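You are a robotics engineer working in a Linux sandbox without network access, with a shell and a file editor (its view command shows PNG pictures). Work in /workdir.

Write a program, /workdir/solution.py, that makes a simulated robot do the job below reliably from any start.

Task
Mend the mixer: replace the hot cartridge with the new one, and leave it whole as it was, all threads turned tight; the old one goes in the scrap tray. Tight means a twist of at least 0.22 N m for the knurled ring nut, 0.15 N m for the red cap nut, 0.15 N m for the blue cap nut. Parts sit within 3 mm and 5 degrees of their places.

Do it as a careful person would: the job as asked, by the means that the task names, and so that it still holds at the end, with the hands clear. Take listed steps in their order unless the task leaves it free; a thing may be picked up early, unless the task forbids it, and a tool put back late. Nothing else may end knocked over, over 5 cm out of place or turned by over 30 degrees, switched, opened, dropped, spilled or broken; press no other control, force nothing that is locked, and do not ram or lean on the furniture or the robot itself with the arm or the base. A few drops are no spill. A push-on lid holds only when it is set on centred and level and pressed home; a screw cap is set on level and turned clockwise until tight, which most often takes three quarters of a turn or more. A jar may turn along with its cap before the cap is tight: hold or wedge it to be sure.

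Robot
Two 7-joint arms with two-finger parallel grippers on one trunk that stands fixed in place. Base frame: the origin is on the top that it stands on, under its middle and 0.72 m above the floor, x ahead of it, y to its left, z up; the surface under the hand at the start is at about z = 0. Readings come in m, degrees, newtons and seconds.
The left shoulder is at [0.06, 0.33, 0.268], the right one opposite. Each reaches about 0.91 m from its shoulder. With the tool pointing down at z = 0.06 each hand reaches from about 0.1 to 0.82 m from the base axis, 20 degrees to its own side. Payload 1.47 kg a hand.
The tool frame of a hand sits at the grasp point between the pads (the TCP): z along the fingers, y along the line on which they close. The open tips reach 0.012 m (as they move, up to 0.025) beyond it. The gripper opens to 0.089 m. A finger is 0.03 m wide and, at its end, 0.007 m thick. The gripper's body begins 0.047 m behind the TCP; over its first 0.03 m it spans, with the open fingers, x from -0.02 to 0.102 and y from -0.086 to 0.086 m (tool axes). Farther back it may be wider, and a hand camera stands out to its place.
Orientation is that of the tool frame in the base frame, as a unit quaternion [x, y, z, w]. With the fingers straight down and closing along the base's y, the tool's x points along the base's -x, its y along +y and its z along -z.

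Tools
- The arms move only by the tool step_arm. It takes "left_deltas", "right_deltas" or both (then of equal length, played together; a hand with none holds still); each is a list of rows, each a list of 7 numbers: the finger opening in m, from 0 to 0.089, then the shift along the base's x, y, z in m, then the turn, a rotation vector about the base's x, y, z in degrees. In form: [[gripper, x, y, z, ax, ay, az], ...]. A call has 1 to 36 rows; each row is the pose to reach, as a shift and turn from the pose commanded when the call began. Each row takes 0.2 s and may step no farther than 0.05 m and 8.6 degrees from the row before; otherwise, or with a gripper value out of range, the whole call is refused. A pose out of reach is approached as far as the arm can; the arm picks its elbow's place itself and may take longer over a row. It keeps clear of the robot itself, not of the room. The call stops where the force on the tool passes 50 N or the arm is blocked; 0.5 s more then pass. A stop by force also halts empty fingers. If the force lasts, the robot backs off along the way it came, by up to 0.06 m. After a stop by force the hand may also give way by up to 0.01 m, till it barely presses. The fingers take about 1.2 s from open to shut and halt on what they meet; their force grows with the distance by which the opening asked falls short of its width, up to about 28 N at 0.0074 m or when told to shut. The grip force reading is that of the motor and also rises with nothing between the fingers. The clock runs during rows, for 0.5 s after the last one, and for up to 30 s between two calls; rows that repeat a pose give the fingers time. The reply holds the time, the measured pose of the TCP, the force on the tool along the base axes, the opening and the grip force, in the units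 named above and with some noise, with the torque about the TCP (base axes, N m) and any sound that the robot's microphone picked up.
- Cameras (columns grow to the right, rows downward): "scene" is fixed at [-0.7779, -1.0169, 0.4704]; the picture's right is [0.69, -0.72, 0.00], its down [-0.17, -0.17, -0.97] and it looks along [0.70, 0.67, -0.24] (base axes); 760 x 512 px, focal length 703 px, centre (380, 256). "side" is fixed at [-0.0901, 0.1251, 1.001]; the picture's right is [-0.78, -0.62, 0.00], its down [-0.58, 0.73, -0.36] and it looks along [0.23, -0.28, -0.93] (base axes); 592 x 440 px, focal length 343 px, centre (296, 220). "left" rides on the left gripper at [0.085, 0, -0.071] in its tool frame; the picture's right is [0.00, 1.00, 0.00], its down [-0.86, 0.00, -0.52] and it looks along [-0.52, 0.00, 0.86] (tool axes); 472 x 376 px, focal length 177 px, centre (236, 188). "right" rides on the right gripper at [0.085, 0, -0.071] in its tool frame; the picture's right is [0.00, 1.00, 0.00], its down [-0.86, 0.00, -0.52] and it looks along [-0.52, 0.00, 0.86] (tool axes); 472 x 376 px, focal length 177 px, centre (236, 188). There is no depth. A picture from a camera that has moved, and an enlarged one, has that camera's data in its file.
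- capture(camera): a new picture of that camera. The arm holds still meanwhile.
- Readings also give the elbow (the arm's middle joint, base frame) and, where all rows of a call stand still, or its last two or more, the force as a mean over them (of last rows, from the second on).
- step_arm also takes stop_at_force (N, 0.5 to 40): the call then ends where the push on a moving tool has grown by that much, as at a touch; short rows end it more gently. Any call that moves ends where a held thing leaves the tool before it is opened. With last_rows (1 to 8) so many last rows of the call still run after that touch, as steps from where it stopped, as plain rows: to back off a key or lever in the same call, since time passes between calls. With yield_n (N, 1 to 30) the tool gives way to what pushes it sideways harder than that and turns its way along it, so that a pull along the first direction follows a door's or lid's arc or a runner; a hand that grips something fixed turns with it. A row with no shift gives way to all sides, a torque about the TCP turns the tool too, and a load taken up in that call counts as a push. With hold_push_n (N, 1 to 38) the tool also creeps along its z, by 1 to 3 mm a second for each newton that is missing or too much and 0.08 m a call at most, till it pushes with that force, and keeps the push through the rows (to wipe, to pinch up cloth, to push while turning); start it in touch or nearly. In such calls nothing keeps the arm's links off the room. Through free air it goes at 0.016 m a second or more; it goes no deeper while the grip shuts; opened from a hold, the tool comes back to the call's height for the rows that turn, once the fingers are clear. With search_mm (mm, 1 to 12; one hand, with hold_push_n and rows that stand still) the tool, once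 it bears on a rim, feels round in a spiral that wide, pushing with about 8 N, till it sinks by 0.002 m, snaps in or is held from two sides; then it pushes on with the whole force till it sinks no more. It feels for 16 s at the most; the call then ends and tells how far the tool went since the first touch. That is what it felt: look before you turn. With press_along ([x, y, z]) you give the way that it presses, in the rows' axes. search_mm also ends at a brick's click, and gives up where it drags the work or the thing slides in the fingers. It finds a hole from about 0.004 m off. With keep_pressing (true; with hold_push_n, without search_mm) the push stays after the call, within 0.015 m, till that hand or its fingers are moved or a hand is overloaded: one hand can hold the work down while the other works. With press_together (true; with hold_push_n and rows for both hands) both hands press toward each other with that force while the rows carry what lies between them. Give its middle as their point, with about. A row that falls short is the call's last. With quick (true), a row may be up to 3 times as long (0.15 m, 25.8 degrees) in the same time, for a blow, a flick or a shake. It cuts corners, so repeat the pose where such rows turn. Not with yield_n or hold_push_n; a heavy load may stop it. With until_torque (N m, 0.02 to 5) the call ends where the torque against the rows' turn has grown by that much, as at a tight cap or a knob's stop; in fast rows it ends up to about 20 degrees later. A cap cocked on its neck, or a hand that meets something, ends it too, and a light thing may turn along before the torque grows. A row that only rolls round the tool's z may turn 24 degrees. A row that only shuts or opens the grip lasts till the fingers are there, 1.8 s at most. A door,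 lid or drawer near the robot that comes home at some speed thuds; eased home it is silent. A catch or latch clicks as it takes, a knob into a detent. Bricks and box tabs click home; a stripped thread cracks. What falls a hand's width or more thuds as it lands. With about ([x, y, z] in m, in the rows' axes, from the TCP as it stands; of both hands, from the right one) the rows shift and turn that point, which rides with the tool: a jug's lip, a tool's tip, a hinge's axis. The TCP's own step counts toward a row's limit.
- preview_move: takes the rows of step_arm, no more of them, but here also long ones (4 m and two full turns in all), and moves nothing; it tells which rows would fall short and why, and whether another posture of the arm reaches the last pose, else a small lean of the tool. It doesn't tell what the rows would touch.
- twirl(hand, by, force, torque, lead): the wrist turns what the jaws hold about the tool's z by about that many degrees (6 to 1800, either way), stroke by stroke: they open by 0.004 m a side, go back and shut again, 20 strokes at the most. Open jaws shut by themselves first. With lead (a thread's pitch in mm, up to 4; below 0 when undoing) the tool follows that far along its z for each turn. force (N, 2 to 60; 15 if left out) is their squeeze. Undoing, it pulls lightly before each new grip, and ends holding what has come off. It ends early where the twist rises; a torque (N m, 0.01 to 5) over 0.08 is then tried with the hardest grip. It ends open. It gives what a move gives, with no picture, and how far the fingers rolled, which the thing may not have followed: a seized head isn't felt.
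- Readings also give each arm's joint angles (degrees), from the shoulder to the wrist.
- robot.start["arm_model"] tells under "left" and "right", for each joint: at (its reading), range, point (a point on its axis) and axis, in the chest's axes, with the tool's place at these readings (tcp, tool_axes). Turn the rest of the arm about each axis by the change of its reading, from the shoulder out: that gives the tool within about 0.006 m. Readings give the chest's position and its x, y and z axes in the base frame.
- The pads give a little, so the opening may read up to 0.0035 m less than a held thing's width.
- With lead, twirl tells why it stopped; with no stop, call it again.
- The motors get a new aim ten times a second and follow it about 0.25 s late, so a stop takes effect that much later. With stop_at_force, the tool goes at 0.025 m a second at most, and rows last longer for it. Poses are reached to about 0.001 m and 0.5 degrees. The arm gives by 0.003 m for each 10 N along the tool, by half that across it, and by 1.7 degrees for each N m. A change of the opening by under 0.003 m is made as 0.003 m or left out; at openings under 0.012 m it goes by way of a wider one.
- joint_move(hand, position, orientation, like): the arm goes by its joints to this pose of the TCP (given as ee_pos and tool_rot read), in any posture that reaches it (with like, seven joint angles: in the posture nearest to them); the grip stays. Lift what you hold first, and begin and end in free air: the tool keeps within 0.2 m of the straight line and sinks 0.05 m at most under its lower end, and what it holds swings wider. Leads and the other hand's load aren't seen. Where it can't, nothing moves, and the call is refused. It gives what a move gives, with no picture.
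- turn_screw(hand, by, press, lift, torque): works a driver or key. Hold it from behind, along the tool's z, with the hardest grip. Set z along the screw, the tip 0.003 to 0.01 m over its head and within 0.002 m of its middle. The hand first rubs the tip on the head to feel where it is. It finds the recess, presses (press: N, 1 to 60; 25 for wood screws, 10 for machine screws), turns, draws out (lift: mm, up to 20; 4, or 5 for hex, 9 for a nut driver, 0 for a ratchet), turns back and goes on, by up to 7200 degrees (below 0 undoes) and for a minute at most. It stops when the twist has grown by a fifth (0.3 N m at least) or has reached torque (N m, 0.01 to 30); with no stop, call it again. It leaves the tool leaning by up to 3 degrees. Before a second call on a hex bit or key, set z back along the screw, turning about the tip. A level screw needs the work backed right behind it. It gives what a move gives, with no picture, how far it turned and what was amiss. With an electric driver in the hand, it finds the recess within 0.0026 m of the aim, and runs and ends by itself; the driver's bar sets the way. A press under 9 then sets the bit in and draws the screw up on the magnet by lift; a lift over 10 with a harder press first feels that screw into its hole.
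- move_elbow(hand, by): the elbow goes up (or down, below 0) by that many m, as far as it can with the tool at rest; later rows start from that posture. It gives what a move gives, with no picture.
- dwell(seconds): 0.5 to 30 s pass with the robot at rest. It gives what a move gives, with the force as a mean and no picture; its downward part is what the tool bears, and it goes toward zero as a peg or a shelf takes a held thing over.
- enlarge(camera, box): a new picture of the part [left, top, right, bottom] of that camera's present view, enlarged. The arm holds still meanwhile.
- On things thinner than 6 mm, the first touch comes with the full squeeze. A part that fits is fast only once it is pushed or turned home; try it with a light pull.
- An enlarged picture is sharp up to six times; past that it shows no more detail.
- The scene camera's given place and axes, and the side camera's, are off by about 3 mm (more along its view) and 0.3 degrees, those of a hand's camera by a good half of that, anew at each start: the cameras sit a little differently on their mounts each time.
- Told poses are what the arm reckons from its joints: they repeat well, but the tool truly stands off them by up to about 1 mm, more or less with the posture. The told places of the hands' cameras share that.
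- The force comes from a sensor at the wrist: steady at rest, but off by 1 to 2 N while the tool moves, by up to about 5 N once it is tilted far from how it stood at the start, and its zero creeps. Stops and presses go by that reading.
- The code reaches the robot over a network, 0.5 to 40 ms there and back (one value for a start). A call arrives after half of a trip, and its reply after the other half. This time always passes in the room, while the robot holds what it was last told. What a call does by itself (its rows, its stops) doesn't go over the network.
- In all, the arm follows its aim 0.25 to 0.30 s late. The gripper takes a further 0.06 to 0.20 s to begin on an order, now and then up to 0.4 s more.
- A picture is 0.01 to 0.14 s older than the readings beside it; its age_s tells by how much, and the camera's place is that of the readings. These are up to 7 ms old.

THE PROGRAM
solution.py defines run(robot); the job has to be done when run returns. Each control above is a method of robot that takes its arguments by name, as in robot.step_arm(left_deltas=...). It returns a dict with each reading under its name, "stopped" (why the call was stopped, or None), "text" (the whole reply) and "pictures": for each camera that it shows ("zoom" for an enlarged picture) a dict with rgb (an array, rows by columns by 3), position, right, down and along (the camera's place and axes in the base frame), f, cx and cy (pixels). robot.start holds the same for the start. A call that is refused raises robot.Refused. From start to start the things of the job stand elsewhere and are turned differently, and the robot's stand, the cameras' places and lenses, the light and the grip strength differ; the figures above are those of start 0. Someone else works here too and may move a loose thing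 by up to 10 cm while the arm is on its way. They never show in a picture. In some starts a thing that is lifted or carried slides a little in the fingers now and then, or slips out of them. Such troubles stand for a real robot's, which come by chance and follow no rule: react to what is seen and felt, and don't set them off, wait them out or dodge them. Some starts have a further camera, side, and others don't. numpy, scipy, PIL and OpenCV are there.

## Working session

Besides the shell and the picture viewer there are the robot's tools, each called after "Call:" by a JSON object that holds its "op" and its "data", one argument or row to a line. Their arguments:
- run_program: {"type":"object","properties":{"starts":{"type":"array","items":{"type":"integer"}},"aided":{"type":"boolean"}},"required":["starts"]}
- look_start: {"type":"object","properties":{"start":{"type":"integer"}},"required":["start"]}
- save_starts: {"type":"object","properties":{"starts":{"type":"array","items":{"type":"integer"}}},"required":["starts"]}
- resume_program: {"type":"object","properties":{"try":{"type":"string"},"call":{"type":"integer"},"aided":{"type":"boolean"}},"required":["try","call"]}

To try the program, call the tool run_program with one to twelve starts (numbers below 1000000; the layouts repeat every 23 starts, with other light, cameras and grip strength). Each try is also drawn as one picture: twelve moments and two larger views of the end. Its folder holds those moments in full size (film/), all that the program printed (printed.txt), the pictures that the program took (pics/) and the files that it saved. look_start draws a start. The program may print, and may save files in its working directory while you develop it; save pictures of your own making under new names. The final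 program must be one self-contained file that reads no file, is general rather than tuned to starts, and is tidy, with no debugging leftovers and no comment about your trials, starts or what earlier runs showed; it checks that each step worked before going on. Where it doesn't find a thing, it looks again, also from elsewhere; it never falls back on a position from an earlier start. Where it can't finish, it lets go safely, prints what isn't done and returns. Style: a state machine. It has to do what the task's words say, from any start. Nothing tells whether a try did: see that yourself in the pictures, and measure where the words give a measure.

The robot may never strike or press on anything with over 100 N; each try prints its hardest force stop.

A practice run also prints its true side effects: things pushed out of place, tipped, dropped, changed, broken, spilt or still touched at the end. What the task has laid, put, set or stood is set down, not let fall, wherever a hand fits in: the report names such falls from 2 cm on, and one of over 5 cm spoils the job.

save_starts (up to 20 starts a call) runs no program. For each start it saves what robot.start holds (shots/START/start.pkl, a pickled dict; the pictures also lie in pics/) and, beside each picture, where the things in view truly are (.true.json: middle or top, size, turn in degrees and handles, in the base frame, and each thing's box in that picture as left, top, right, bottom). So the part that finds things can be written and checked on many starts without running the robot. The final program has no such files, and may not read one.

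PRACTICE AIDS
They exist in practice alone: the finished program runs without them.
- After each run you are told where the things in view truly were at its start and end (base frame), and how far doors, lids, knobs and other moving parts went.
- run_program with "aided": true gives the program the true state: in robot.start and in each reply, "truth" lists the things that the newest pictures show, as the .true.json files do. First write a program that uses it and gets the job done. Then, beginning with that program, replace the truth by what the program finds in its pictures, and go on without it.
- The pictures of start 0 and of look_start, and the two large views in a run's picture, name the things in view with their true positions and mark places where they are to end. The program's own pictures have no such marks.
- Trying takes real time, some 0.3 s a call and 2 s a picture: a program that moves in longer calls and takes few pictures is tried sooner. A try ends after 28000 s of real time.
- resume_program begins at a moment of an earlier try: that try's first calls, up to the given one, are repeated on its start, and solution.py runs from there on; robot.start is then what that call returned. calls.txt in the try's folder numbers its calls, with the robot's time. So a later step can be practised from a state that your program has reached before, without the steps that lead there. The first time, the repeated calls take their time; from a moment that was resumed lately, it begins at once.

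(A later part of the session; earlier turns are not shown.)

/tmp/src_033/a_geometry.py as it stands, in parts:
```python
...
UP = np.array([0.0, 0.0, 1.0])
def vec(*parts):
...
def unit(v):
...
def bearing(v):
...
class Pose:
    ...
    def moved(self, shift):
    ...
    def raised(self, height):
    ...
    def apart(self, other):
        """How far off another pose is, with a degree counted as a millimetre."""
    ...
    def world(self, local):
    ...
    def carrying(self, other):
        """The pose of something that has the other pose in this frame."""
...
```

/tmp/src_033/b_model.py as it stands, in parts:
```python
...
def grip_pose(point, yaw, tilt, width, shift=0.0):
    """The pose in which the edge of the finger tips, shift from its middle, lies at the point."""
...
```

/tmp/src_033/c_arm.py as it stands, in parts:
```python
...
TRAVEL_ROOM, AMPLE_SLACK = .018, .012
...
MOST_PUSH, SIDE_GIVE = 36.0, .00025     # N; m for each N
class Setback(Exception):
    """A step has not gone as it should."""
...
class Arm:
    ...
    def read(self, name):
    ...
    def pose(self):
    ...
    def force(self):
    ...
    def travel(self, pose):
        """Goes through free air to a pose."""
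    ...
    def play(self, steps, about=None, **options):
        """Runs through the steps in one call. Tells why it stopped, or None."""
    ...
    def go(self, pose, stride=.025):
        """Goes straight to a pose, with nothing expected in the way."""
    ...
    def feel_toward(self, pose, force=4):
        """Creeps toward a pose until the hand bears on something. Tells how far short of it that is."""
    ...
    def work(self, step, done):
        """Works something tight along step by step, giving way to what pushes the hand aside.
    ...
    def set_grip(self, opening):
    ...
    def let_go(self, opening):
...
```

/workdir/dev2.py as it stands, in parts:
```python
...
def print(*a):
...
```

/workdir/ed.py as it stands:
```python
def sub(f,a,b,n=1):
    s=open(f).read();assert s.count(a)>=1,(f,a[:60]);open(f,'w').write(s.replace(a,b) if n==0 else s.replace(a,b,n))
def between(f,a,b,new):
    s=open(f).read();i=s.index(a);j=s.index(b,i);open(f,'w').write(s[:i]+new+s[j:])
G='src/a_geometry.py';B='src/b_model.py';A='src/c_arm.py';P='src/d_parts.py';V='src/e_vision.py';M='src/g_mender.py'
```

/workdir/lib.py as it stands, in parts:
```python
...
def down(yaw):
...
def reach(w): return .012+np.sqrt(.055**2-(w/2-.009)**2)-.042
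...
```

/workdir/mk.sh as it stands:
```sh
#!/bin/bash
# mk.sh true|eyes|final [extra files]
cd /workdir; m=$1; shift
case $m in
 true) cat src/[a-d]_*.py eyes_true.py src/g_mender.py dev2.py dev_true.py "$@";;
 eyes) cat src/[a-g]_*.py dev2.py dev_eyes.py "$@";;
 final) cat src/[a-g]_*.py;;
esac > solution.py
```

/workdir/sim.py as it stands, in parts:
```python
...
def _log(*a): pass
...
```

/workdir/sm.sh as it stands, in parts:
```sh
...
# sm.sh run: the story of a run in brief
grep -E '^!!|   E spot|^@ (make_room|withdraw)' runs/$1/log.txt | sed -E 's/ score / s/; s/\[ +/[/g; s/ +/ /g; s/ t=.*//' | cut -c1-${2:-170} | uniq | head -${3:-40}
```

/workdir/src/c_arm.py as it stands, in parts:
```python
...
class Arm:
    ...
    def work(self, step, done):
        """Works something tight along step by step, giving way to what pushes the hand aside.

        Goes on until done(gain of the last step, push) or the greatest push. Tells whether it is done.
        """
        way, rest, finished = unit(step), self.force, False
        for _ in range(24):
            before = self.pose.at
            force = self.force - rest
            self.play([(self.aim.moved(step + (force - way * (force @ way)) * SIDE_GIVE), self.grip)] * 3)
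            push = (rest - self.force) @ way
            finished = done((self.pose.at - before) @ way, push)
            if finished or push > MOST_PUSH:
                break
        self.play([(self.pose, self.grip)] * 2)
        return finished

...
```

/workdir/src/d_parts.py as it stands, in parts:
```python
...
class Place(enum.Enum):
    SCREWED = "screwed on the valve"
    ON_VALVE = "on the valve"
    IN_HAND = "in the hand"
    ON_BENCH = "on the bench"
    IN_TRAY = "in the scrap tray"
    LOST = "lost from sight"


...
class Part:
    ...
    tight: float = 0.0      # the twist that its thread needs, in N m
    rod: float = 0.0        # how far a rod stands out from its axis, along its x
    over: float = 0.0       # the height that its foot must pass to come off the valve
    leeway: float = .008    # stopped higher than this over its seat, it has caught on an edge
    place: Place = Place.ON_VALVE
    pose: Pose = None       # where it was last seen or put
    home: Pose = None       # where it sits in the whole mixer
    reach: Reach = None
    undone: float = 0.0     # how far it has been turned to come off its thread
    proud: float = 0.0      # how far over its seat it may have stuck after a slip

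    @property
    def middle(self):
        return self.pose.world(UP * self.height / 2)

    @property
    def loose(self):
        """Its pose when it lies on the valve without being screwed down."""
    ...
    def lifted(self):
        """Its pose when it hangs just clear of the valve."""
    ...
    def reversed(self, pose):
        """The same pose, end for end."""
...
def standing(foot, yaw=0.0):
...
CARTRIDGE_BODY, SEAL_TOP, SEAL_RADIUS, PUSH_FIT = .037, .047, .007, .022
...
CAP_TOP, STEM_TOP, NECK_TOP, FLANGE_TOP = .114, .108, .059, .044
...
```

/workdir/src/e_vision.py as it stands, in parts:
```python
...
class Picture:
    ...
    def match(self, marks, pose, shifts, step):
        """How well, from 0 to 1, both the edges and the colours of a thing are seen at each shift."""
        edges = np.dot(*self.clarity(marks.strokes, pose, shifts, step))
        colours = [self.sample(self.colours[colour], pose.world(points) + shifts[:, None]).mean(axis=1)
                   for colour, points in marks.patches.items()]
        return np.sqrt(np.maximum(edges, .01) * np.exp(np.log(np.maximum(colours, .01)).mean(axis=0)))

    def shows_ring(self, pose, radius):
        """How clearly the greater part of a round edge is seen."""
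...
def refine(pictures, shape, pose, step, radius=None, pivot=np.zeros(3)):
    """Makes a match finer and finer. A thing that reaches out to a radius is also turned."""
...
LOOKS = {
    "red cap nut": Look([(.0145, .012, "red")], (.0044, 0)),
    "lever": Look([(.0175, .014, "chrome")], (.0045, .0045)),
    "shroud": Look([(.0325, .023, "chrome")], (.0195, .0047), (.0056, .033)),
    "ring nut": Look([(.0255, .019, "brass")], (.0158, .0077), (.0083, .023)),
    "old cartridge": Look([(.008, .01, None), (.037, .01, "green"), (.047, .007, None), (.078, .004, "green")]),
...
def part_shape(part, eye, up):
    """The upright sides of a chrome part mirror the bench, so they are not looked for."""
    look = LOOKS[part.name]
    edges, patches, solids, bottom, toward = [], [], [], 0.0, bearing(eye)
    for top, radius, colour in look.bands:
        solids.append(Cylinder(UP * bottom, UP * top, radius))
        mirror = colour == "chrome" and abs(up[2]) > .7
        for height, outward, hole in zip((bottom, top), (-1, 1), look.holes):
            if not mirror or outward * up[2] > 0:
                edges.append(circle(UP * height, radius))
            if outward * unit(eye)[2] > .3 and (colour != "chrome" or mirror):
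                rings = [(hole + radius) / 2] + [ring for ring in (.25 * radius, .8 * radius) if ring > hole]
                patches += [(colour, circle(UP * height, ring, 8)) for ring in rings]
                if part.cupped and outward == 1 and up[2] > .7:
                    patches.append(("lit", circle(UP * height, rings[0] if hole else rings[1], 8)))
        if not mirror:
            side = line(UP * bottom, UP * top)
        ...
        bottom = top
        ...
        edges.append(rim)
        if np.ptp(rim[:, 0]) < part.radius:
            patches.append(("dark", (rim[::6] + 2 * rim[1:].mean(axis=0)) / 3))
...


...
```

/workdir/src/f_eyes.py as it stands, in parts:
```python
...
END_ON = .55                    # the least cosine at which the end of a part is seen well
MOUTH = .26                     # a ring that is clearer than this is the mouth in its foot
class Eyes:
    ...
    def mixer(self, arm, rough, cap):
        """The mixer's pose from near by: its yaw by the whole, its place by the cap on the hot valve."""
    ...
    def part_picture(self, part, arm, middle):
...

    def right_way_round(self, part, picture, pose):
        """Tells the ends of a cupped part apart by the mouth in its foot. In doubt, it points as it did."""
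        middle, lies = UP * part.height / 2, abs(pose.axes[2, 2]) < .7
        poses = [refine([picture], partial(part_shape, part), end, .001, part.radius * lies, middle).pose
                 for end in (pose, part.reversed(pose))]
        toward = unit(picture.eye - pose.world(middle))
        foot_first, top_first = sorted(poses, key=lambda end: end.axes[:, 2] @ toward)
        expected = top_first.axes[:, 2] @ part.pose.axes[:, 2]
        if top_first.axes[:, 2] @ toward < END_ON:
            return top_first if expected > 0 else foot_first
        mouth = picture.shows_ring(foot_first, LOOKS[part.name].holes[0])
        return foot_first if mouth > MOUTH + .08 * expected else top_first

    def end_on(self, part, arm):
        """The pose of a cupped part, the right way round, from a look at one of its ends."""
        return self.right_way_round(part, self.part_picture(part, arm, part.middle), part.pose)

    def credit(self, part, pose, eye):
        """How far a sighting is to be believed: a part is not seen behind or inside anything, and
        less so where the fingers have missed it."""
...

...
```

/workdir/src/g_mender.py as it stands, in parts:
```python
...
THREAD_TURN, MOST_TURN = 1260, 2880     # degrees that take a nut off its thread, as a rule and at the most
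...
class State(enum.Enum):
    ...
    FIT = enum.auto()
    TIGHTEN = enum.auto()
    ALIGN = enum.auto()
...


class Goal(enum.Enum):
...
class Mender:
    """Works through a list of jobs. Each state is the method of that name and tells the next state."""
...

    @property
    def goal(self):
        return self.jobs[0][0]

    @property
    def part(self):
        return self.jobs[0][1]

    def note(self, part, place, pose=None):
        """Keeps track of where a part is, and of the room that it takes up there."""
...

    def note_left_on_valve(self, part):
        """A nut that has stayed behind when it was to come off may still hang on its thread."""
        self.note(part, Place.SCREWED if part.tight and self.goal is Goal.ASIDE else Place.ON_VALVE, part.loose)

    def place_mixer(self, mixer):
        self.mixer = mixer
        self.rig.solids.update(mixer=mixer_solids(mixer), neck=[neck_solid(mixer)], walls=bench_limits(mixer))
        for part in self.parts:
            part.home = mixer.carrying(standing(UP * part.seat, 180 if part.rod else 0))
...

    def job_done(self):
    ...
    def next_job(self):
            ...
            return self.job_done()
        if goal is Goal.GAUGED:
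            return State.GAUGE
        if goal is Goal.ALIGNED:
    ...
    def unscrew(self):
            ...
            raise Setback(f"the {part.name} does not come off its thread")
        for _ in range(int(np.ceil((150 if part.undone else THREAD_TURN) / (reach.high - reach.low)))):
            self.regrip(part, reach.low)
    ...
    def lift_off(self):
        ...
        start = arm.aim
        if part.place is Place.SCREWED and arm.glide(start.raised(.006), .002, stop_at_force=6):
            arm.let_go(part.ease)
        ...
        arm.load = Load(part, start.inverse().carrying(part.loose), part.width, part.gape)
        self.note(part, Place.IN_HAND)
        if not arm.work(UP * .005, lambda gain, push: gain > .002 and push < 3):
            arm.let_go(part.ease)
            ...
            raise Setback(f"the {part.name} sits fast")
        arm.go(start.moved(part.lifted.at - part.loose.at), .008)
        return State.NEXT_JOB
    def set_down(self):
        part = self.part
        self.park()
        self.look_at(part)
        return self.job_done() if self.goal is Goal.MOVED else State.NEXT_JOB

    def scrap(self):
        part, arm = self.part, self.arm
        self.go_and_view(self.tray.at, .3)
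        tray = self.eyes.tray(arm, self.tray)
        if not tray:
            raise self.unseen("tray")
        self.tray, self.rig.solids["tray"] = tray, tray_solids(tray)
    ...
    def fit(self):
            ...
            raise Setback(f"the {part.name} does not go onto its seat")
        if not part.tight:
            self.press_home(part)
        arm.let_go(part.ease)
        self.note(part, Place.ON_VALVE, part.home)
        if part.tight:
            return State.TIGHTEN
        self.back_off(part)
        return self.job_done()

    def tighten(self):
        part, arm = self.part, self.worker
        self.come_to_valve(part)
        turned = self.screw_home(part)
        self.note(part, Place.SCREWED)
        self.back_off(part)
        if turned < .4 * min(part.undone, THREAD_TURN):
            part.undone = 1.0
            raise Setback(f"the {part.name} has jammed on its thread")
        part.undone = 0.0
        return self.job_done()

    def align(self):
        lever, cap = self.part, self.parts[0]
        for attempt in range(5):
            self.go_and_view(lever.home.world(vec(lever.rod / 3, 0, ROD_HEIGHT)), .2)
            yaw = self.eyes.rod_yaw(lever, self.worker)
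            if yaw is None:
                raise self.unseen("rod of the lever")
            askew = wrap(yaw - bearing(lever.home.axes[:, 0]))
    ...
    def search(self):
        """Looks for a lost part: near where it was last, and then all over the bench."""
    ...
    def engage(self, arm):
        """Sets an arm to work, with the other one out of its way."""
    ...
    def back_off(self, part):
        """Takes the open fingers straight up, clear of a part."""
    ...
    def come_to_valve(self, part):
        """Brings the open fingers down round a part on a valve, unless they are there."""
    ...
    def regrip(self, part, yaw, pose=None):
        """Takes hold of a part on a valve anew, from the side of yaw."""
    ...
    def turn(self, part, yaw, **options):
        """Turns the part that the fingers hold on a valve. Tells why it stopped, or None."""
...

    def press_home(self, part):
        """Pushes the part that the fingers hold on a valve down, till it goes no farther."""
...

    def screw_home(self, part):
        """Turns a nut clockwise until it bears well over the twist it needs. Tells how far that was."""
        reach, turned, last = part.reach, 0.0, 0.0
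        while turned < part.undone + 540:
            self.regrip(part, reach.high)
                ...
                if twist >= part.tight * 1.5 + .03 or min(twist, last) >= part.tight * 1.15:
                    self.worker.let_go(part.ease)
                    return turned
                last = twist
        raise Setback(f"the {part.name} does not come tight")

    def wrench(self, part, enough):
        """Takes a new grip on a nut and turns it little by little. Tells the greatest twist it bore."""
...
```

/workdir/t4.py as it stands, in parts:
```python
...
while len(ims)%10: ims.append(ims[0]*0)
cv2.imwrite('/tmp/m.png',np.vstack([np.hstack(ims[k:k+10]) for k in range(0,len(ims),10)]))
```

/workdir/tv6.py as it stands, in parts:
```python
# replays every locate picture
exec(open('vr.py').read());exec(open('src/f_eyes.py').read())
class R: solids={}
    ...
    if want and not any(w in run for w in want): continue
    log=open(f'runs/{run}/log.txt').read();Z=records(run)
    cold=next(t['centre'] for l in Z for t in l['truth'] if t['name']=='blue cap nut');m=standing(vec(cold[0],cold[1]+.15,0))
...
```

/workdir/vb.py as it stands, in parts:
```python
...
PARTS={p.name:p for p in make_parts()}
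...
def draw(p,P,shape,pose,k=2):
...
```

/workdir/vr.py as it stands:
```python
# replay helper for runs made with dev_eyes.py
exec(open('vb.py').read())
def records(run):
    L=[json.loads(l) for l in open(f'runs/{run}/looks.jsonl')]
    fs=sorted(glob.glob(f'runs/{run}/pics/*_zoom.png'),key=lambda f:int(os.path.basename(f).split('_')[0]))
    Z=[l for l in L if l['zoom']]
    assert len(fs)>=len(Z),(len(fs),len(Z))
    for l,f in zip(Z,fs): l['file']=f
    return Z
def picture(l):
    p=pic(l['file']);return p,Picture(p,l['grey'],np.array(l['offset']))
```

```bash
cd /workdir && for s in 116 119; do echo == $s; grep -E '^!!|   E (locate|still_there|end_on|spot) (shroud|ring|red)|mouth' runs/034_start$s/log.txt | sed -E 's/\[ +/[/g; s/ +/ /g; s/TRUE \[[^]]*\]//; s/ x-?[0-9.]+ z/ z/' | cut -c1-125 | awk '/mouth/{m=$2;next}{print $0, m; m=""}' | awk '/FORCED/{f=1} f' | head -42; done
```

```text
== 116
!! FORCED flip ring nut 0 
 E still_there ring nut True score 0.78  yaw -141.0 tilt 0 err [-216.1 224.3 32. ] 
 E locate ring nut [0.2093 -0.0493 0.019 ] z[-0.7 0.72 -0. ] score 0.71  yaw -136.0 tilt 90 err [-0.8 -1. 1. ] 
 E end_on ring nut [0.1933 -0.0311 0.019 ] z[0.67 -0.74 0. ] score 0.71  yaw -136.0 tilt 90 err [1. -1.7 1. ] 0.08
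 E locate ring nut [0.1915 -0.0311 0.019 ] z[0.71 -0.71 -0. ] score 0.71  yaw -136.0 tilt 90 err [-0.3 -1.2 1. ] 
 E end_on ring nut [0.1933 -0.0308 0.019 ] z[0.67 -0.74 -0. ] score 0.71  yaw -136.0 tilt 90 err [1. -1.5 1. ] 0.02
!! FORCED flip ring nut 1 
 E still_there ring nut True score 0.71  yaw -136.0 tilt 90 err [-136.1 -36.7 27. ] 
 E locate ring nut [0.2057 -0.0052 0.026 ] z[0. 0. -1.] score 0.74  0.60
 E locate ring nut [0.206 -0.0052 0.026 ] z[0. 0. -1.] score 0.74  0.66
 E still_there ring nut True score 0.74  
 E locate ring nut [0.3156 0.3482 0.019 ] z[0.26 0.97 -0. ] score 0.66  yaw 165.0 tilt 90 err [0. 0.8 1. ] 
 E end_on ring nut [0.3155 0.3491 0.019 ] z[0.23 0.97 -0. ] score 0.66  yaw 165.0 tilt 90 err [-0.5 1.8 1. ] 0.64
 E locate ring nut [0.3151 0.3482 0.019 ] z[0.26 0.97 0. ] score 0.75  yaw 165.0 tilt 90 err [-0.5 0.8 1. ] 
 E end_on ring nut [0.3146 0.349 0.019 ] z[0.28 0.96 0. ] score 0.75  yaw 165.0 tilt 90 err [-0.7 1.5 1. ] 0.63
 E still_there ring nut False score 0.75  yaw 165.0 tilt 90 err [-254.1 -435.7 27. ] 
!! PICK_UP: the ring nut is not where it was seen 
 E locate ring nut [0.3174 0.3484 0.019 ] z[0.26 0.97 -0. ] score 0.66  yaw 165.0 tilt 90 err [1.8 1. 1. ] 
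 E end_on ring nut [0.3168 0.3481 0.019 ] z[0.25 0.97 -0. ] score 0.66  yaw 165.0 tilt 90 err [1. 0.8 1. ] 0.04
 E still_there ring nut True score 0.66  yaw 165.0 tilt 90 err [-254.1 -435.7 27. ] 
 E locate ring nut [0.3077 0.3163 0. ] z[0. 0. 1.] score 0.81  yaw -165.0 tilt 0 err [0.7 0.3 0. ] 0.00
 E locate ring nut [0.3077 0.316 0. ] z[0. 0. 1.] score 0.82  yaw -165.0 tilt 0 err [0.7 0. 0. ] 0.00
 E still_there ring nut True score 0.82  yaw -165.0 tilt 0 err [-242.1 -391.7 32. ] 
 E locate shroud [0.38 0.2203 0. ] z[-0. 0. 1.] score 0.69  yaw -59.0 tilt 0 err [1. 0.3 0. ] 0.00
!! FORCED flip shroud 0 
 E still_there shroud True score 0.69  yaw -90.0 tilt 0 err [-0.1 149.3 -18. ] 
 E locate shroud [0.3645 0.2603 0.023 ] z[1. 0.01 0. ] score 0.63  yaw -90.0 tilt 90 err [3.5 -0.5 1. ] 
 E end_on shroud [0.3626 0.2605 0.023 ] z[0.99 -0.11 0. ] score 0.63  yaw -90.0 tilt 90 err [1.5 -2.5 1. ] 0.30
 E locate shroud [0.3655 0.2636 0.023 ] z[1. -0.02 0. ] score 0.63  yaw -90.0 tilt 90 err [4.5 2.3 1. ] 
 E end_on shroud [0.3638 0.2621 0.023 ] z[1. -0.08 0. ] score 0.63  yaw -90.0 tilt 90 err [2.7 -0.2 1. ] 0.29
!! FORCED flip shroud 1 
 E still_there shroud True score 0.63  yaw -90.0 tilt 0 err [-0.1 149.3 -18. ] 
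 E locate shroud [0.4085 0.2298 0.023 ] z[0.71 0.71 0. ] score 0.68  yaw 135.0 tilt 90 err [0.2 0.5 1. ] 
 E end_on shroud [0.4111 0.2294 0.023 ] z[0.71 0.7 0. ] score 0.68  yaw 135.0 tilt 90 err [3. 0. 1.] 0.02
 E locate shroud [0.4072 0.2301 0.023 ] z[0.7 0.71 0. ] score 0.68  yaw 135.0 tilt 90 err [-1.3 1. 1. ] 
 E end_on shroud [0.4104 0.2294 0.023 ] z[0.71 0.7 0. ] score 0.68  yaw 135.0 tilt 90 err [2.2 0. 1. ] 0.02
 E still_there shroud False score 0.68  yaw -90.0 tilt 0 err [-0.1 149.3 -18. ] 
!! PICK_UP: the shroud is not where it was seen 
 E locate shroud [0.409 0.2283 0.023 ] z[0.71 0.71 0. ] score 0.60  yaw 135.0 tilt 90 err [0.7 -1. 1. ] 
 E end_on shroud [0.411 0.2303 0.023 ] z[0.72 0.69 0. ] score 0.60  yaw 135.0 tilt 90 err [3. 0.8 1. ] 0.02
 E still_there shroud True score 0.60  yaw -90.0 tilt 0 err [-0.1 149.3 -18. ] 
 E locate shroud [0.4062 0.2718 0. ] z[0. 0. 1.] score 0.67  yaw 75.0 tilt 0 err [0.2 -0.2 0. ] 0.00
== 119
!! FORCED flip ring nut 0 
 E still_there ring nut True score 0.73  yaw -177.0 tilt 0 err [-175.8 545.3 32. ] 
 E locate ring nut [0.278 -0.3315 0.019 ] z[0.27 0.96 0. ] score 0.73  yaw 165.0 tilt 90 err [1.5 1. 1. ] 
 E end_on ring nut [0.2825 -0.3084 0.019 ] z[-0.23 -0.97 0. ] score 0.73  yaw 165.0 tilt 90 err [-0.5 -1. 1. ] 0.53
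 E locate ring nut [0.2846 -0.3077 0.019 ] z[-0.26 -0.97 -0. ] score 0.70  yaw 165.0 tilt 90 err [1.2 -0.2 1. ] 
 E end_on ring nut [0.2835 -0.3077 0.019 ] z[-0.27 -0.96 -0. ] score 0.70  yaw 165.0 tilt 90 err [-0. -0.2 1. ] 0.57
 E still_there ring nut True score 0.70  yaw 165.0 tilt 90 err [-214.8 545.3 27. ] 
 E locate ring nut [0.3169 -0.3308 0.019 ] z[0.26 0.97 -0. ] score 0.73  yaw -15.0 tilt 90 err [0.2 1.8 1. ] 
 E end_on ring nut [0.3161 -0.3298 0.019 ] z[0.26 0.97 -0. ] score 0.73  yaw -15.0 tilt 90 err [-0.5 2.8 1. ] 0.54
 E locate ring nut [0.3167 -0.3308 0.019 ] z[0.27 0.96 0. ] score 0.72  yaw -15.0 tilt 90 err [0.2 1.8 1. ] 
 E end_on ring nut [0.3166 -0.3298 0.019 ] z[0.26 0.97 0. ] score 0.72  yaw -15.0 tilt 90 err [-0. 2.8 1. ] 0.51
 E still_there ring nut False score 0.72  yaw -15.0 tilt 90 err [-254.8 545.3 27. ] 
!! PICK_UP: the ring nut is not where it was seen 
 E locate ring nut [0.3169 -0.3326 0.019 ] z[0.26 0.97 -0. ] score 0.64  yaw -15.0 tilt 90 err [0.2 0. 1. ] 
 E end_on ring nut [0.3165 -0.3328 0.019 ] z[0.27 0.96 -0. ] score 0.64  yaw -15.0 tilt 90 err [-0. -0.2 1. ] 0.05
 E still_there ring nut True score 0.64  yaw -15.0 tilt 90 err [-254.8 545.3 27. ] 
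 E locate ring nut [0.3572 -0.3317 0. ] z[0. 0. 1.] score 0.77  yaw -30.0 tilt 0 err [0.2 2.3 0. ] 0.01
 E locate ring nut [0.3572 -0.332 0. ] z[0. 0. 1.] score 0.73  yaw -30.0 tilt 0 err [0.2 2. 0. ] 0.01
 E still_there ring nut True score 0.73  yaw -30.0 tilt 0 err [-291.8 559.3 32. ] 
 E locate shroud [0.44 -0.1597 0. ] z[0. 0. 1.] score 0.80  yaw -123.0 tilt 0 err [-0. 0.3 0. ] 0.04
!! FORCED flip shroud 0 
 E still_there shroud False score 0.80  yaw -90.0 tilt 0 err [0.2 150.3 -18. ] 
!! PICK_UP: the shroud is not where it was seen 
 E locate shroud [0.44 -0.16 0. ] z[0. 0. 1.] score 0.69  yaw -123.0 tilt 0 err [-0. 0. 0.] 0.05
 E still_there shroud True score 0.69  yaw -90.0 tilt 0 err [0.2 150.3 -18. ] 
 E locate red cap nut [0.2197 0.2393 0. ] z[0. 0. 1.] score 0.78  yaw 70.0 tilt 0 err [-0.3 0.3 0. ] 0.01
!! FORCED flip red cap nut 0 
 E still_there red cap nut False score 0.78  yaw 70.0 tilt 0 err [-154.9 -13.8 90. ] 
!! PICK_UP: the red cap nut is not where it was seen 
 E locate red cap nut [0.2197 0.2393 0. ] z[0. 0. 1.] score 0.68  yaw 70.0 tilt 0 err [-0.3 0.3 0. ] 0.01
!! FORCED flip red cap nut 1 
 E still_there red cap nut True score 0.68  yaw 70.0 tilt 0 err [-154.9 -13.8 90. ] 
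!! PICK_UP: the fingers did not close on the red cap nut 
 E locate red cap nut [0.2187 0.239 0. ] z[0. 0. 1.] score 0.60  yaw 69.0 tilt 0 err [-0.3 0. 0. ] 0.01
 E still_there red cap nut True score 0.60  yaw 69.0 tilt 0 err [-153.9 -13.8 90. ] 
!! The mixer is mended. 
```

```bash
cd /workdir && cat > t6.py <<'E'
exec(open('vr.py').read())
import re
ims=[]
for run in sorted(glob.glob('runs/03[34]_*')):
    run=run[5:];log=open(f'runs/{run}/log.txt').read().split('\n')
    res=[(i,l) for i,l in enumerate(log) if l.startswith('   E still_there')]
    Z=[l for l in records(run) if l['tag'].startswith('still_there')]
    for (i,r),l in zip(res,Z):
        if ' False ' not in r or any('FORCED' in x for x in log[i-6:i]): continue
        prev=[x for x in log[:i] if re.match(r'   E (locate|end_on)',x)][-1]
        m=re.search(r'\[(.*?)\] x(\S+) z\[(.*?)\]',prev);at=vec([float(x) for x in m[1].split()]);z=unit(vec([float(x) for x in m[3].split()]))
        part=PARTS[l['tag'][12:]];x=unit(np.cross(z,vec(.3,.5,.8)));pose=Pose(at,np.column_stack([x,np.cross(z,x),z]))
        p,P=picture(l);sh=partial(part_shape,part);s=refine([P],sh,pose,.003)
        im=cv2.resize(draw(p,P,sh,pose,1)[...,::-1].copy(),(260,207));cv2.putText(im,f"{run[1:3]}.{run[9:]} {s.score:.2f} d{s.pose.apart(pose)*1000:.1f}",(3,14),0,.45,(0,255,255),1);ims.append(im)
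print(len(ims));ims=ims[:20]
while len(ims)%5: ims.append(ims[0]*0)
cv2.imwrite('/tmp/m.png',np.vstack([np.hstack(ims[k:k+5]) for k in range(0,len(ims),5)]))
E
python3 t6.py 2>&1 | tail -3
cat > t7.py <<'E'
import re,glob,numpy as np
for f in sorted(glob.glob('runs/03[134]_*/log.txt')):
    L=open(f).read().split('@ ')
    for b in L:
        if not b.startswith('fit new'): continue
        R=[(np.array(eval(m[1])),np.array(eval(m[2]))) for m in re.finditer(r'step_3 . t=\S+ p=(\[.*?\]) F=(\[.*?\]) Mz=\S+ o=\S+ g=\S+ q=\[.*?\] +(?:\n|\[)',b)]
        if not R: continue
        P=np.array([r[0] for r in R]);F=np.array([r[1] for r in R])
        print(f[5:17],len(R),'drift',((P[-1]-P[0])[:2]*1000).round(1),'z',P[-1,2],'Fz',' '.join('%.0f'%x for x in F[:,2]),'Fxy max %.1f'%np.hypot(*F[:,:2].T).max())
E
python3 t7.py
```

```text
14
031_start70/ 8 drift [-0.4  0.2] z 0.1034 Fz 6 6 10 9 10 9 9 17 Fxy max 3.4
031_start73/ 13 drift [-0.9 -0.5] z 0.1542 Fz 7 11 12 14 19 19 19 19 19 22 21 26 -0 Fxy max 3.4
031_start74/ 10 drift [0.3 0. ] z 0.1017 Fz 5 9 11 13 13 13 13 17 20 28 Fxy max 4.9
031_start75/ 10 drift [0.5 0. ] z 0.1063 Fz 7 8 10 15 15 14 15 14 17 24 Fxy max 3.5
031_start76/ 10 drift [-0.5 -0.3] z 0.1062 Fz 8 11 11 15 16 16 15 15 18 25 Fxy max 5.7
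031_start78/ 14 drift [-0.5  0. ] z 0.1537 Fz 7 11 12 13 18 17 18 17 19 22 24 26 33 0 Fxy max 4.6
031_start83/ 9 drift [-0.1 -0.6] z 0.1068 Fz 7 8 9 12 11 11 12 13 20 Fxy max 5.7
031_start84/ 9 drift [0.1 0.4] z 0.1043 Fz 6 12 13 18 17 17 17 17 23 Fxy max 2.4
031_start85/ 11 drift [-0.7 -0.1] z 0.1071 Fz 7 12 13 14 19 20 20 20 20 23 29 Fxy max 4.3
031_start87/ 8 drift [0.3 0. ] z 0.1064 Fz 4 6 9 9 8 8 8 14 Fxy max 2.9
031_start88/ 10 drift [ 0.2 -0.7] z 0.1059 Fz 5 9 10 14 12 12 12 12 18 24 Fxy max 4.4
031_start92/ 8 drift [0.  0.6] z 0.1033 Fz 5 6 11 11 10 10 10 17 Fxy max 4.1
033_start116 8 drift [ 0.5 -0.5] z 0.1035 Fz 5 8 10 9 10 10 12 20 Fxy max 4.6
033_start117 11 drift [-0.4 -1.1] z 0.1077 Fz 7 12 14 14 20 18 18 18 18 24 30 Fxy max 5.9
033_start118 10 drift [-0.7 -0.1] z 0.108 Fz 6 11 10 16 15 15 15 14 19 24 Fxy max 3.0
033_start119 9 drift [-0.2  0.2] z 0.1079 Fz 7 9 10 13 13 13 12 12 20 Fxy max 2.0
033_start120 12 drift [ 1.7 -0.2] z 0.1522 Fz 8 12 11 17 18 19 18 25 21 24 32 -0 Fxy max 5.2
033_start121 9 drift [-0.5 -0.4] z 0.1082 Fz 4 8 8 12 11 12 11 13 19 Fxy max 4.4
033_start122 10 drift [-0.2 -0.6] z 0.1077 Fz 6 10 9 14 14 13 13 13 17 24 Fxy max 5.1
033_start123 10 drift [0.1 0. ] z 0.1084 Fz 4 9 9 12 14 15 15 14 15 22 Fxy max 4.3
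033_start124 10 drift [-0.1 -0.3] z 0.107 Fz 6 10 10 14 15 15 15 15 17 24 Fxy max 3.7
033_start125 10 drift [-0.4 -0.3] z 0.1079 Fz 7 10 12 14 19 18 18 17 18 22 Fxy max 3.9
033_start126 10 drift [-0.4 -0.5] z 0.1078 Fz 6 12 11 14 17 16 16 16 17 23 Fxy max 3.8
033_start127 11 drift [-0.5 -0.4] z 0.1074 Fz 6 11 12 13 18 18 17 17 17 23 29 Fxy max 6.7
034_start116 8 drift [0.  0.2] z 0.1045 Fz 5 7 10 9 9 9 9 18 Fxy max 3.4
034_start119 9 drift [ 0.2 -0.3] z 0.1075 Fz 5 9 10 14 13 13 13 13 19 Fxy max 3.2
034_start128 11 drift [-1.3  0.1] z 0.108 Fz 6 13 14 14 20 20 20 20 21 24 30 Fxy max 5.0
034_start129 11 drift [-0.8 -1. ] z 0.1077 Fz 6 11 13 14 18 18 18 18 18 22 29 Fxy max 5.6
034_start130 9 drift [ 1.1 -0.4] z 0.106 Fz 6 12 12 16 16 17 16 20 27 Fxy max 6.5
034_start138 9 drift [ 1.9 -0.9] z 0.1147 Fz 7 12 14 14 20 21 28 34 39 Fxy max 6.2
```

View /tmp/m.png

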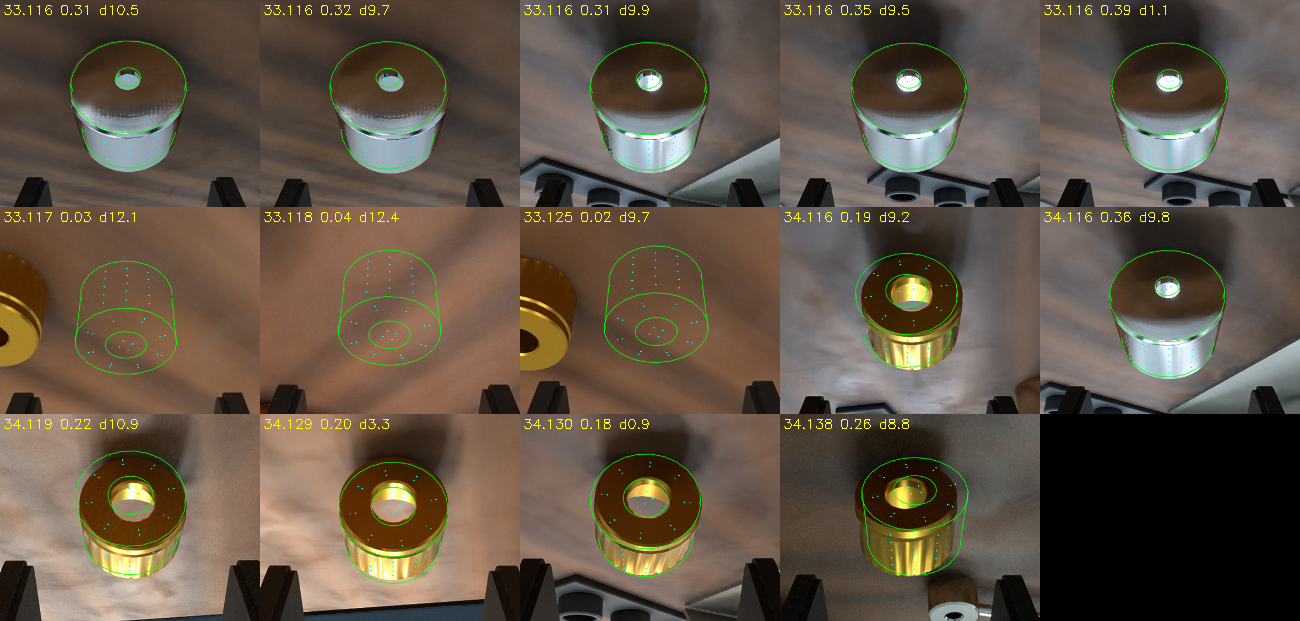

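```bash
cd /workdir && grep -n "def tip_reach" -A6 src/b_model.py; grep -n "def grip_pose" -A8 src/b_model.py; grep -n "def attitude" -A5 src/b_model.py; grep -n "proud\|PUSH_FIT" src/*.py eyes_true.py dev*.py | cut -c1-150
```

```text
85:def tip_reach(opening):
86-    """How far the finger tips stand out beyond the TCP."""
87-    return np.sqrt(.055 ** 2 - (opening / 2 - .009) ** 2) - .030
88-
89-
90-def grip_pose(point, yaw, tilt, width, shift=0.0):
91-    """The pose in which the edge of the finger tips, shift from its middle, lies at the point."""
90:def grip_pose(point, yaw, tilt, width, shift=0.0):
91-    """The pose in which the edge of the finger tips, shift from its middle, lies at the point."""
92-    axes = attitude(yaw, tilt)
93-    return Pose(point - axes @ vec(shift, 0, tip_reach(width)), axes)
94-
95-
96-def view_pose(point, yaw, slant, distance):
97-    """A pose from which the hand's camera sees a point from the side of yaw, slant off the upright."""
98-    axes = attitude(yaw, max(0, slant - 30))
src/d_parts.py:67:    proud: float = 0.0      # how far over its seat it may have stuck after a slip
src/d_parts.py:76:        return self.home.raised(THREAD_LENGTH if self.tight else self.proud)
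src/d_parts.py:199:CARTRIDGE_BODY, SEAL_TOP, SEAL_RADIUS, PUSH_FIT = .037, .047, .007, .022
src/g_mender.py:189:        if part.proud:
src/g_mender.py:192:            part.proud = 0.0
src/g_mender.py:372:                part.proud = PUSH_FIT if part.over == NECK_TOP else 0.0
```

```bash
cd /workdir && python3 - <<'E'
from ed import *
F='src/f_eyes.py'
sub(P,'''    IN_HAND = "in the hand"''','''    PROUD = "in the valve, but maybe not home"
    IN_HAND = "in the hand"''')
sub(P,"# how far over its seat it may have stuck after a slip","# how far over its seat it was felt to have stuck")
sub(P,'''    @property
    def cupped(self):''','''    @property
    def push_fit(self):
        return self.over == NECK_TOP

    @property
    def cupped(self):''')
sub(M,"    TIGHTEN = enum.auto()","    SEAT = enum.auto()\n    TIGHTEN = enum.auto()")
between(M,"    def note_left_on_valve","    def place_mixer",'''    def note_left_on_valve(self, part):
        """A cartridge may have stuck on its way, and a nut that was to come off may still hang on its thread."""
        if part.push_fit:
            self.note(part, Place.PROUD, part.home.raised(PUSH_FIT))
        else:
            self.note(part, Place.SCREWED if part.tight and self.goal is Goal.ASIDE else Place.ON_VALVE, part.loose)

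''')
sub(M,"""        if goal is Goal.GAUGED:
            return State.GAUGE""","""        if part.place is Place.PROUD:
            return State.SEAT
        if goal is Goal.GAUGED:
            return State.GAUGE""")
between(M,"        if part.proud:\n            self.press_home","        if part.place is Place.SCREWED and arm.glide","        start, rise = arm.aim, part.lifted.at - part.loose.at\n")
sub(M,"""        self.note(part, Place.IN_HAND)
        if not arm.work(UP * .005""","""        part.proud = 0.0
        self.note(part, Place.IN_HAND)
        if not arm.work(UP * .005""")
sub(M,"arm.go(start.moved(part.lifted.at - part.loose.at), .008)","arm.go(start.moved(rise), .008)")
sub(M,"""                part.proud = PUSH_FIT if part.over == NECK_TOP else 0.0\n""","")
between(M,"        if not part.tight:\n            self.press_home(part)","    def tighten(self)",'''        if not part.tight:
            self.press_down(seated, 6)
        arm.let_go(part.ease)
        self.note(part, Place.PROUD if part.push_fit else Place.ON_VALVE, part.home)
        if part.tight:
            return State.TIGHTEN
        self.back_off(part)
        return State.SEAT if part.push_fit else self.job_done()

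    def seat(self):
        """Pushes on the stem of a cartridge with the shut fingers, and feels that it is down at its height."""
        part, arm = self.part, self.worker
        self.engage(arm)
        home = part.home.carrying(grip_pose(UP * part.height, part.reach.middle, part.reach.tilt, 0))
        hover = home.raised(PUSH_FIT + TRAVEL_ROOM)
        arm.travel(hover)
        arm.set_grip(0)
        there = arm.feel_toward(home.raised(-.007)) > .003
        seated = there and self.press_down(home, 25)
        part.proud = 0.0 if seated or not there else arm.pose.at[2] - home.at[2]
        self.note(part, Place.ON_VALVE if there else Place.LOST, part.loose)
        arm.go(hover)
        arm.set_grip(part.ease)
        if not seated:
            raise Setback(f"the {part.name} is not home in the valve")
        return self.job_done() if self.goal is Goal.FITTED else State.LIFT_OFF

''')
between(M,"    def press_home(self, part):","    def screw_home",'''    def press_down(self, pose, force):
        """Pushes what is on the valve down. Tells whether the hand has come to a pose, and bears there with a force."""
        arm, level = self.worker, pose.at[2] + .002
        return arm.work(UP * -.004, lambda gain, push: gain < .0008 and push > force and arm.pose.at[2] < level)

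''')
# a nut that does not come tight is taken off and set on anew
between(M,"        turned = self.screw_home(part)","        part.undone = 0.0\n        return self.job_done()",'''        turned = self.screw_home(part)
        self.worker.let_go(part.ease)
        self.note(part, Place.SCREWED)
        self.back_off(part)
        if turned is None or turned < .4 * min(part.undone, THREAD_TURN):
            part.undone = 1.0
            raise Setback(f"the {part.name} has not run home on its thread")
''')
sub(M,'''needs. Tells how far that was."""''','''needs. Tells how far that was, or None."""''')
sub(M,"while turned < part.undone + 540:","while turned < THREAD_TURN + 540:")
sub(M,"""                    self.worker.let_go(part.ease)
                    return turned
                last = twist
        raise Setback(f"the {part.name} does not come tight")""","""                    return turned
                last = twist
        return None""")
between(A,'        """Works something tight along','            push = (rest','''        """Works something tight along step by step, keeping to the line but giving way to what pushes the hand aside.

        Goes on until done(gain of the last step, push) or the greatest push. Tells whether it is done.
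        """
        way, rest, start, finished = unit(step), self.force, self.pose.at, False
        for _ in range(24):
            before = self.pose.at
            aside = (self.force - rest) * SIDE_GIVE + (start - before) * .7
            self.play([(self.aim.moved(step + aside - way * (aside @ way)), self.grip)] * 3)
''')
# shiny ends of a lying part mirror the bench
sub(V,'''"""The upright sides of a chrome part mirror the bench, so they are not looked for."""''','''"""Upright sides of chrome and upright ends of brass mirror the bench, so their colour is not looked for."""''')
sub(V,'''    edges, patches, solids, bottom, toward = [], [], [], 0.0, bearing(eye)''','''    edges, patches, solids, bottom, toward, stands = [], [], [], 0.0, bearing(eye), abs(up[2]) > .7''')
sub(V,'''mirror = colour == "chrome" and abs(up[2]) > .7''','''mirror = colour == "chrome" and stands''')
sub(V,'''and (colour != "chrome" or mirror):''','''and (stands or colour not in ("chrome", "brass")):''')
sub(V,"        if np.ptp(rim[:, 0]) < part.radius:","        if stands and np.ptp(rim[:, 0]) < part.radius:")
sub(V,"""                   for colour, points in marks.patches.items()]
""","""                   for colour, points in marks.patches.items()] or [.3]
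""")
between(F,"    def right_way_round","    def credit",'''    def right_way_round(self, part, picture, pose):
        """Tells the ends of a cupped part apart by the mouth in its foot. In doubt, it points as it did."""
        middle, lies = UP * part.height / 2, abs(pose.axes[2, 2]) < .7
        poses = [refine([picture], partial(part_shape, part), end, .001, part.radius * lies, middle).pose
                 for end in (pose, part.reversed(pose))]
        toward = unit(picture.eye - pose.world(middle))
        foot_first, top_first = sorted(poses, key=lambda end: end.axes[:, 2] @ toward)
        expected = top_first.axes[:, 2] @ part.pose.axes[:, 2]
        if top_first.axes[:, 2] @ toward < END_ON:
            return top_first if expected > 0 else foot_first
        mouth = picture.shows_ring(foot_first, LOOKS[part.name].holes[0])
        return foot_first if mouth > MOUTH + .08 * expected else top_first

    def end_on(self, part, arm):
        """The pose of a cupped part, the right way round, from a look at one of its ends."""
        seen = self.right_way_round(part, self.part_picture(part, arm, part.middle), part.pose)
        return part.pose if seen.axes[:, 2] @ part.pose.axes[:, 2] > 0 else part.reversed(part.pose)

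''')
E
python3 t6.py 2>&1 | tail -1; grep -n "def screw_home" -A16 src/g_mender.py; cat tv7.py | head -20; head -30 tv6.py
```

```text
14
728:    def screw_home(self, part):
729-        """Turns a nut clockwise until it bears well over the twist it needs. Tells how far that was, or None."""
730-        reach, turned, last = part.reach, 0.0, 0.0
731-        while turned < THREAD_TURN + 540:
732-            self.regrip(part, reach.high)
733-            turned += reach.high - reach.low
734-            if self.turn(part, reach.low, until_torque=part.tight):
735-                twist = self.wrench(part, part.tight * 1.5 + .03)
736-                if twist >= part.tight * 1.5 + .03 or min(twist, last) >= part.tight * 1.15:
737-                    return turned
738-                last = twist
739-        return None
740-
741-    def wrench(self, part, enough):
742-        """Takes a new grip on a nut and turns it little by little. Tells the greatest twist it bore."""
743-        arm, most = self.worker, 0.0
744-        self.go_round(part, part.reach.high, part.home)
import collections,sys
R=[l.split() for l in open(sys.argv[1])]
old={tuple(r[:3]):r for r in (l.split() for l in open(sys.argv[2]))} if len(sys.argv)>2 else {}
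ok=collections.defaultdict(list)
def good(r):
    sc=float(r[8]);tilt=r[10];tr=r[12];err=float(r[14])
    if tr=='None': return ('FP',tilt) if sc>.42 else None
    return tilt!='None' and abs(float(tilt)-float(tr))<35 and err<5 and sc>.42
for r in R:
    g=good(r);o=old.get(tuple(r[:3]))
    if g is True:
        tr=float(r[12]);ok[r[2],'up' if tr<20 else 'inv' if tr>160 else 'side'].append(float(r[8]))
    if o and good(o)!=g: print(good(o),'->',g,*r,'| was',o[8])
for k,v in sorted(ok.items()): print(k,len(v),min(v),sorted(v)[len(v)//2])
# replays every locate picture
exec(open('vr.py').read());exec(open('src/f_eyes.py').read())
class R: solids={}
import re
want=sys.argv[1:] 
for run in sorted(os.path.basename(r) for r in glob.glob('runs/029_*')+glob.glob('runs/030_*')):
    if want and not any(w in run for w in want): continue
    log=open(f'runs/{run}/log.txt').read();Z=records(run)
    cold=next(t['centre'] for l in Z for t in l['truth'] if t['name']=='blue cap nut');m=standing(vec(cold[0],cold[1]+.15,0))
    T={t['name']:t for l in Z[:12] for t in l['truth']};tray=standing(vec(.235,cold[1]-.225,0))
    R.solids=dict(mixer=mixer_solids(m),neck=[neck_solid(m)],leaflet=[],rack=rack_solids(tray.moved(vec(0,.6,0))));R.solids["robot's feet"]=FEET
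    e=Eyes(R);e.floors={'p':(m.moved(vec(0,-.075,0)),PLATE_SIZE),'t':(tray,vec(TRAY_SIZE[:2],TRAY_FLOOR)),'r':(tray.moved(vec(0,.6,0)),RACK_SIZE)}
    last=None
    for l in Z:
        if not l['tag'].startswith('locate'): continue
        part=PARTS[l['tag'][7:]];p,P=picture(l);e.close_up=lambda *a:P
        d=np.array(p['along'])+np.array(p['right'])*(236-p['cx'])/p['f']+np.array(p['down'])*(188-p['cy'])/p['f'];c=P.eye+d*(part.height/2-P.eye[2])/d[2]
        ts=[t for t in l['truth'] if t['name']==NAMES[part.name] and t['centre'][2]<.06 and length((c-t['centre'])[:2])<.05]
        key=(part.name,tuple((c*50).round()),round(unit(P.eye-c)[2],1))
        if key==last: continue
        last=key;s=e.locate(part,None,c)
        ref=s.pose and s.pose.world(vec(.022 if part.rod else 0,0,part.height/2))
        err=ts and s.pose and round(1000*length(ref-ts[0]['centre']),1);tilt=s.pose and round(np.degrees(np.arccos(np.clip(s.pose.axes[2,2],-1,1))))
        print(run[-2:],l['n'],part.name.replace(' ','_'),'slant %.0f dist %.2f score %.2f'%(np.degrees(np.arccos(unit(P.eye-c)[2])),length(P.eye-c),s.score),'tilt',tilt,'true',ts[0]['tilt'] if ts else None,'err',err or 0,flush=True)
```

View /tmp/m.png

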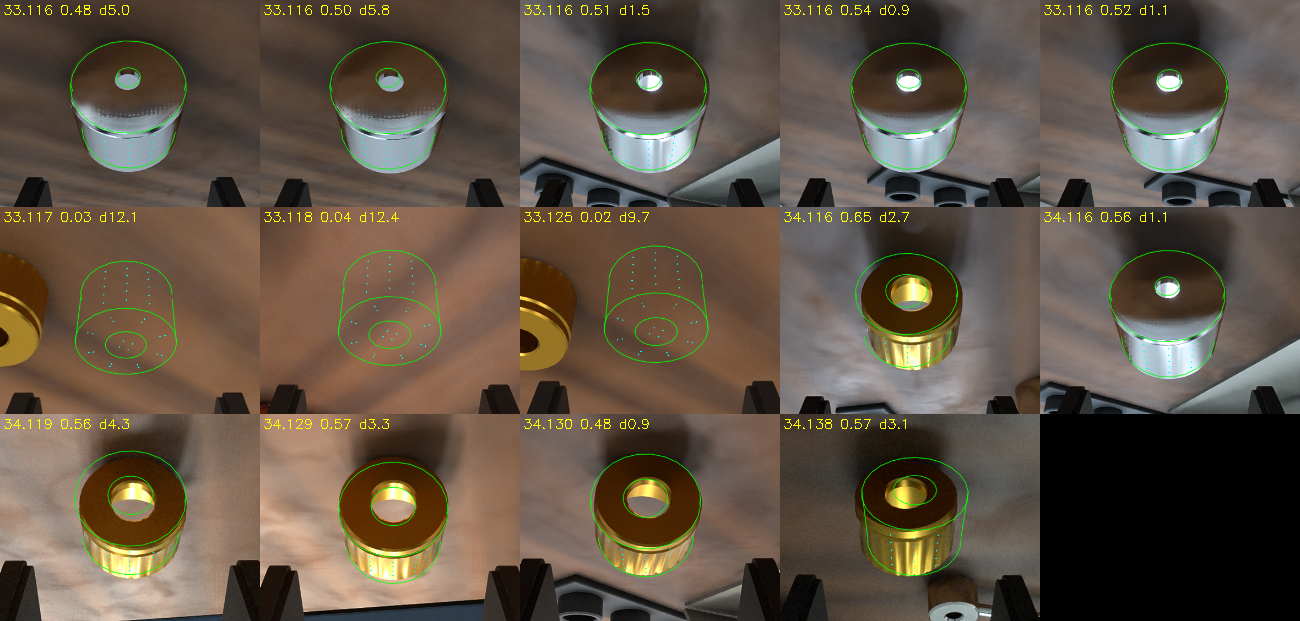

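```bash
cd /workdir && python3 - <<'E'
from ed import *
sub(M,"(150 if part.undone else THREAD_TURN) / (reach.high - reach.low)","max(150, THREAD_TURN - part.undone) / (reach.high - reach.low)")
between(M,"        part, arm = self.part, self.worker\n        self.come_to_valve(part)\n        turned =","        part.undone = 0.0\n        return self.job_done()",'''        part = self.part
        self.come_to_valve(part)
        part.undone = min(part.undone, THREAD_TURN)
        tight = self.screw_home(part)
        self.worker.let_go(part.ease)
        self.note(part, Place.SCREWED)
        self.back_off(part)
        if not tight or part.undone > .6 * THREAD_TURN:
            part.undone = THREAD_TURN
            raise Setback(f"the {part.name} has not run home on its thread")
''')
between(M,"    def screw_home","    def wrench",'''    def screw_home(self, part):
        """Turns a nut clockwise until it bears well over the twist it needs. Tells whether it does."""
        reach, last = part.reach, 0.0
        while part.undone > -540:
            self.regrip(part, reach.high)
            part.undone -= reach.high - reach.low
            if self.turn(part, reach.low, until_torque=part.tight):
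                twist = self.wrench(part, part.tight * 1.5 + .03)
                if twist >= part.tight * 1.5 + .03 or min(twist, last) >= part.tight * 1.15:
                    return True
                last = twist
        return False

''')
sub(P,"# how far it has been turned to come off its thread","# how far it has been turned back from tight")
sub('tv6.py',"last=key;s=","last=key;part.pose=standing(c);s=")
E
python3 tv6.py > /tmp/tv6_c.txt 2>/tmp/err; tail -2 /tmp/err; python3 tv7.py /tmp/tv6_c.txt /tmp/tv6_b.txt
cat > dev_weak.py <<'E'
# cuts the first gripped press short in some starts, to exercise seating
_pd=Mender.press_down
def _pd2(self,pose,force):
    if self.part.push_fit and force<10:
        k=int(abs(self.mixer.at[0]*1e5))%3;_log('!! press mode',k)
        if k==1: return False
        if k==2: return self.worker.work(UP*-.004,lambda g,p:self.worker.pose.at[2]<pose.at[2]+.012)
    r=_pd(self,pose,force);_log('   pressed',r,'dz %.1f'%(1000*(self.worker.pose.at[2]-pose.at[2])));return r
Mender.press_down=_pd2
E
./mk.sh eyes dev_weak.py
```

```text
('FP', '0') -> ('FP', '180') 59 379 shroud slant 44 dist 0.15 score 0.60 tilt 180 true None err 0 | was 0.60
('FP', '0') -> ('FP', '180') 59 408 shroud slant 1 dist 0.20 score 0.69 tilt 180 true None err 0 | was 0.69
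('FP', '0') -> ('FP', '180') 59 430 shroud slant 45 dist 0.15 score 0.57 tilt 180 true None err 0 | was 0.57
('FP', '0') -> ('FP', '180') 59 440 shroud slant 45 dist 0.15 score 0.58 tilt 180 true None err 0 | was 0.58
('FP', '0') -> ('FP', '180') 61 246 ring_nut slant 11 dist 0.29 score 0.63 tilt 180 true None err 0 | was 0.63
('FP', '0') -> ('FP', '180') 61 359 ring_nut slant 12 dist 0.29 score 0.58 tilt 180 true None err 0 | was 0.58
('FP', '0') -> ('FP', '180') 61 437 ring_nut slant 1 dist 0.21 score 0.61 tilt 180 true None err 0 | was 0.61
('FP', '0') -> ('FP', '180') 61 448 ring_nut slant 1 dist 0.21 score 0.63 tilt 180 true None err 0 | was 0.63
('FP', '0') -> ('FP', '180') 61 478 ring_nut slant 5 dist 0.29 score 0.63 tilt 180 true None err 0 | was 0.63
('FP', '0') -> ('FP', '180') 61 516 ring_nut slant 3 dist 0.29 score 0.63 tilt 180 true None err 0 | was 0.63
('lever', 'up') 34 0.72 0.8
('new_cartridge', 'side') 37 0.44 0.59
('new_cartridge', 'up') 59 0.53 0.69
('old_cartridge', 'side') 10 0.58 0.62
('red_cap_nut', 'inv') 1 0.73 0.73
('red_cap_nut', 'up') 57 0.44 0.66
('ring_nut', 'side') 1 0.72 0.72
('ring_nut', 'up') 42 0.52 0.66
('shroud', 'up') 39 0.6 0.74
```

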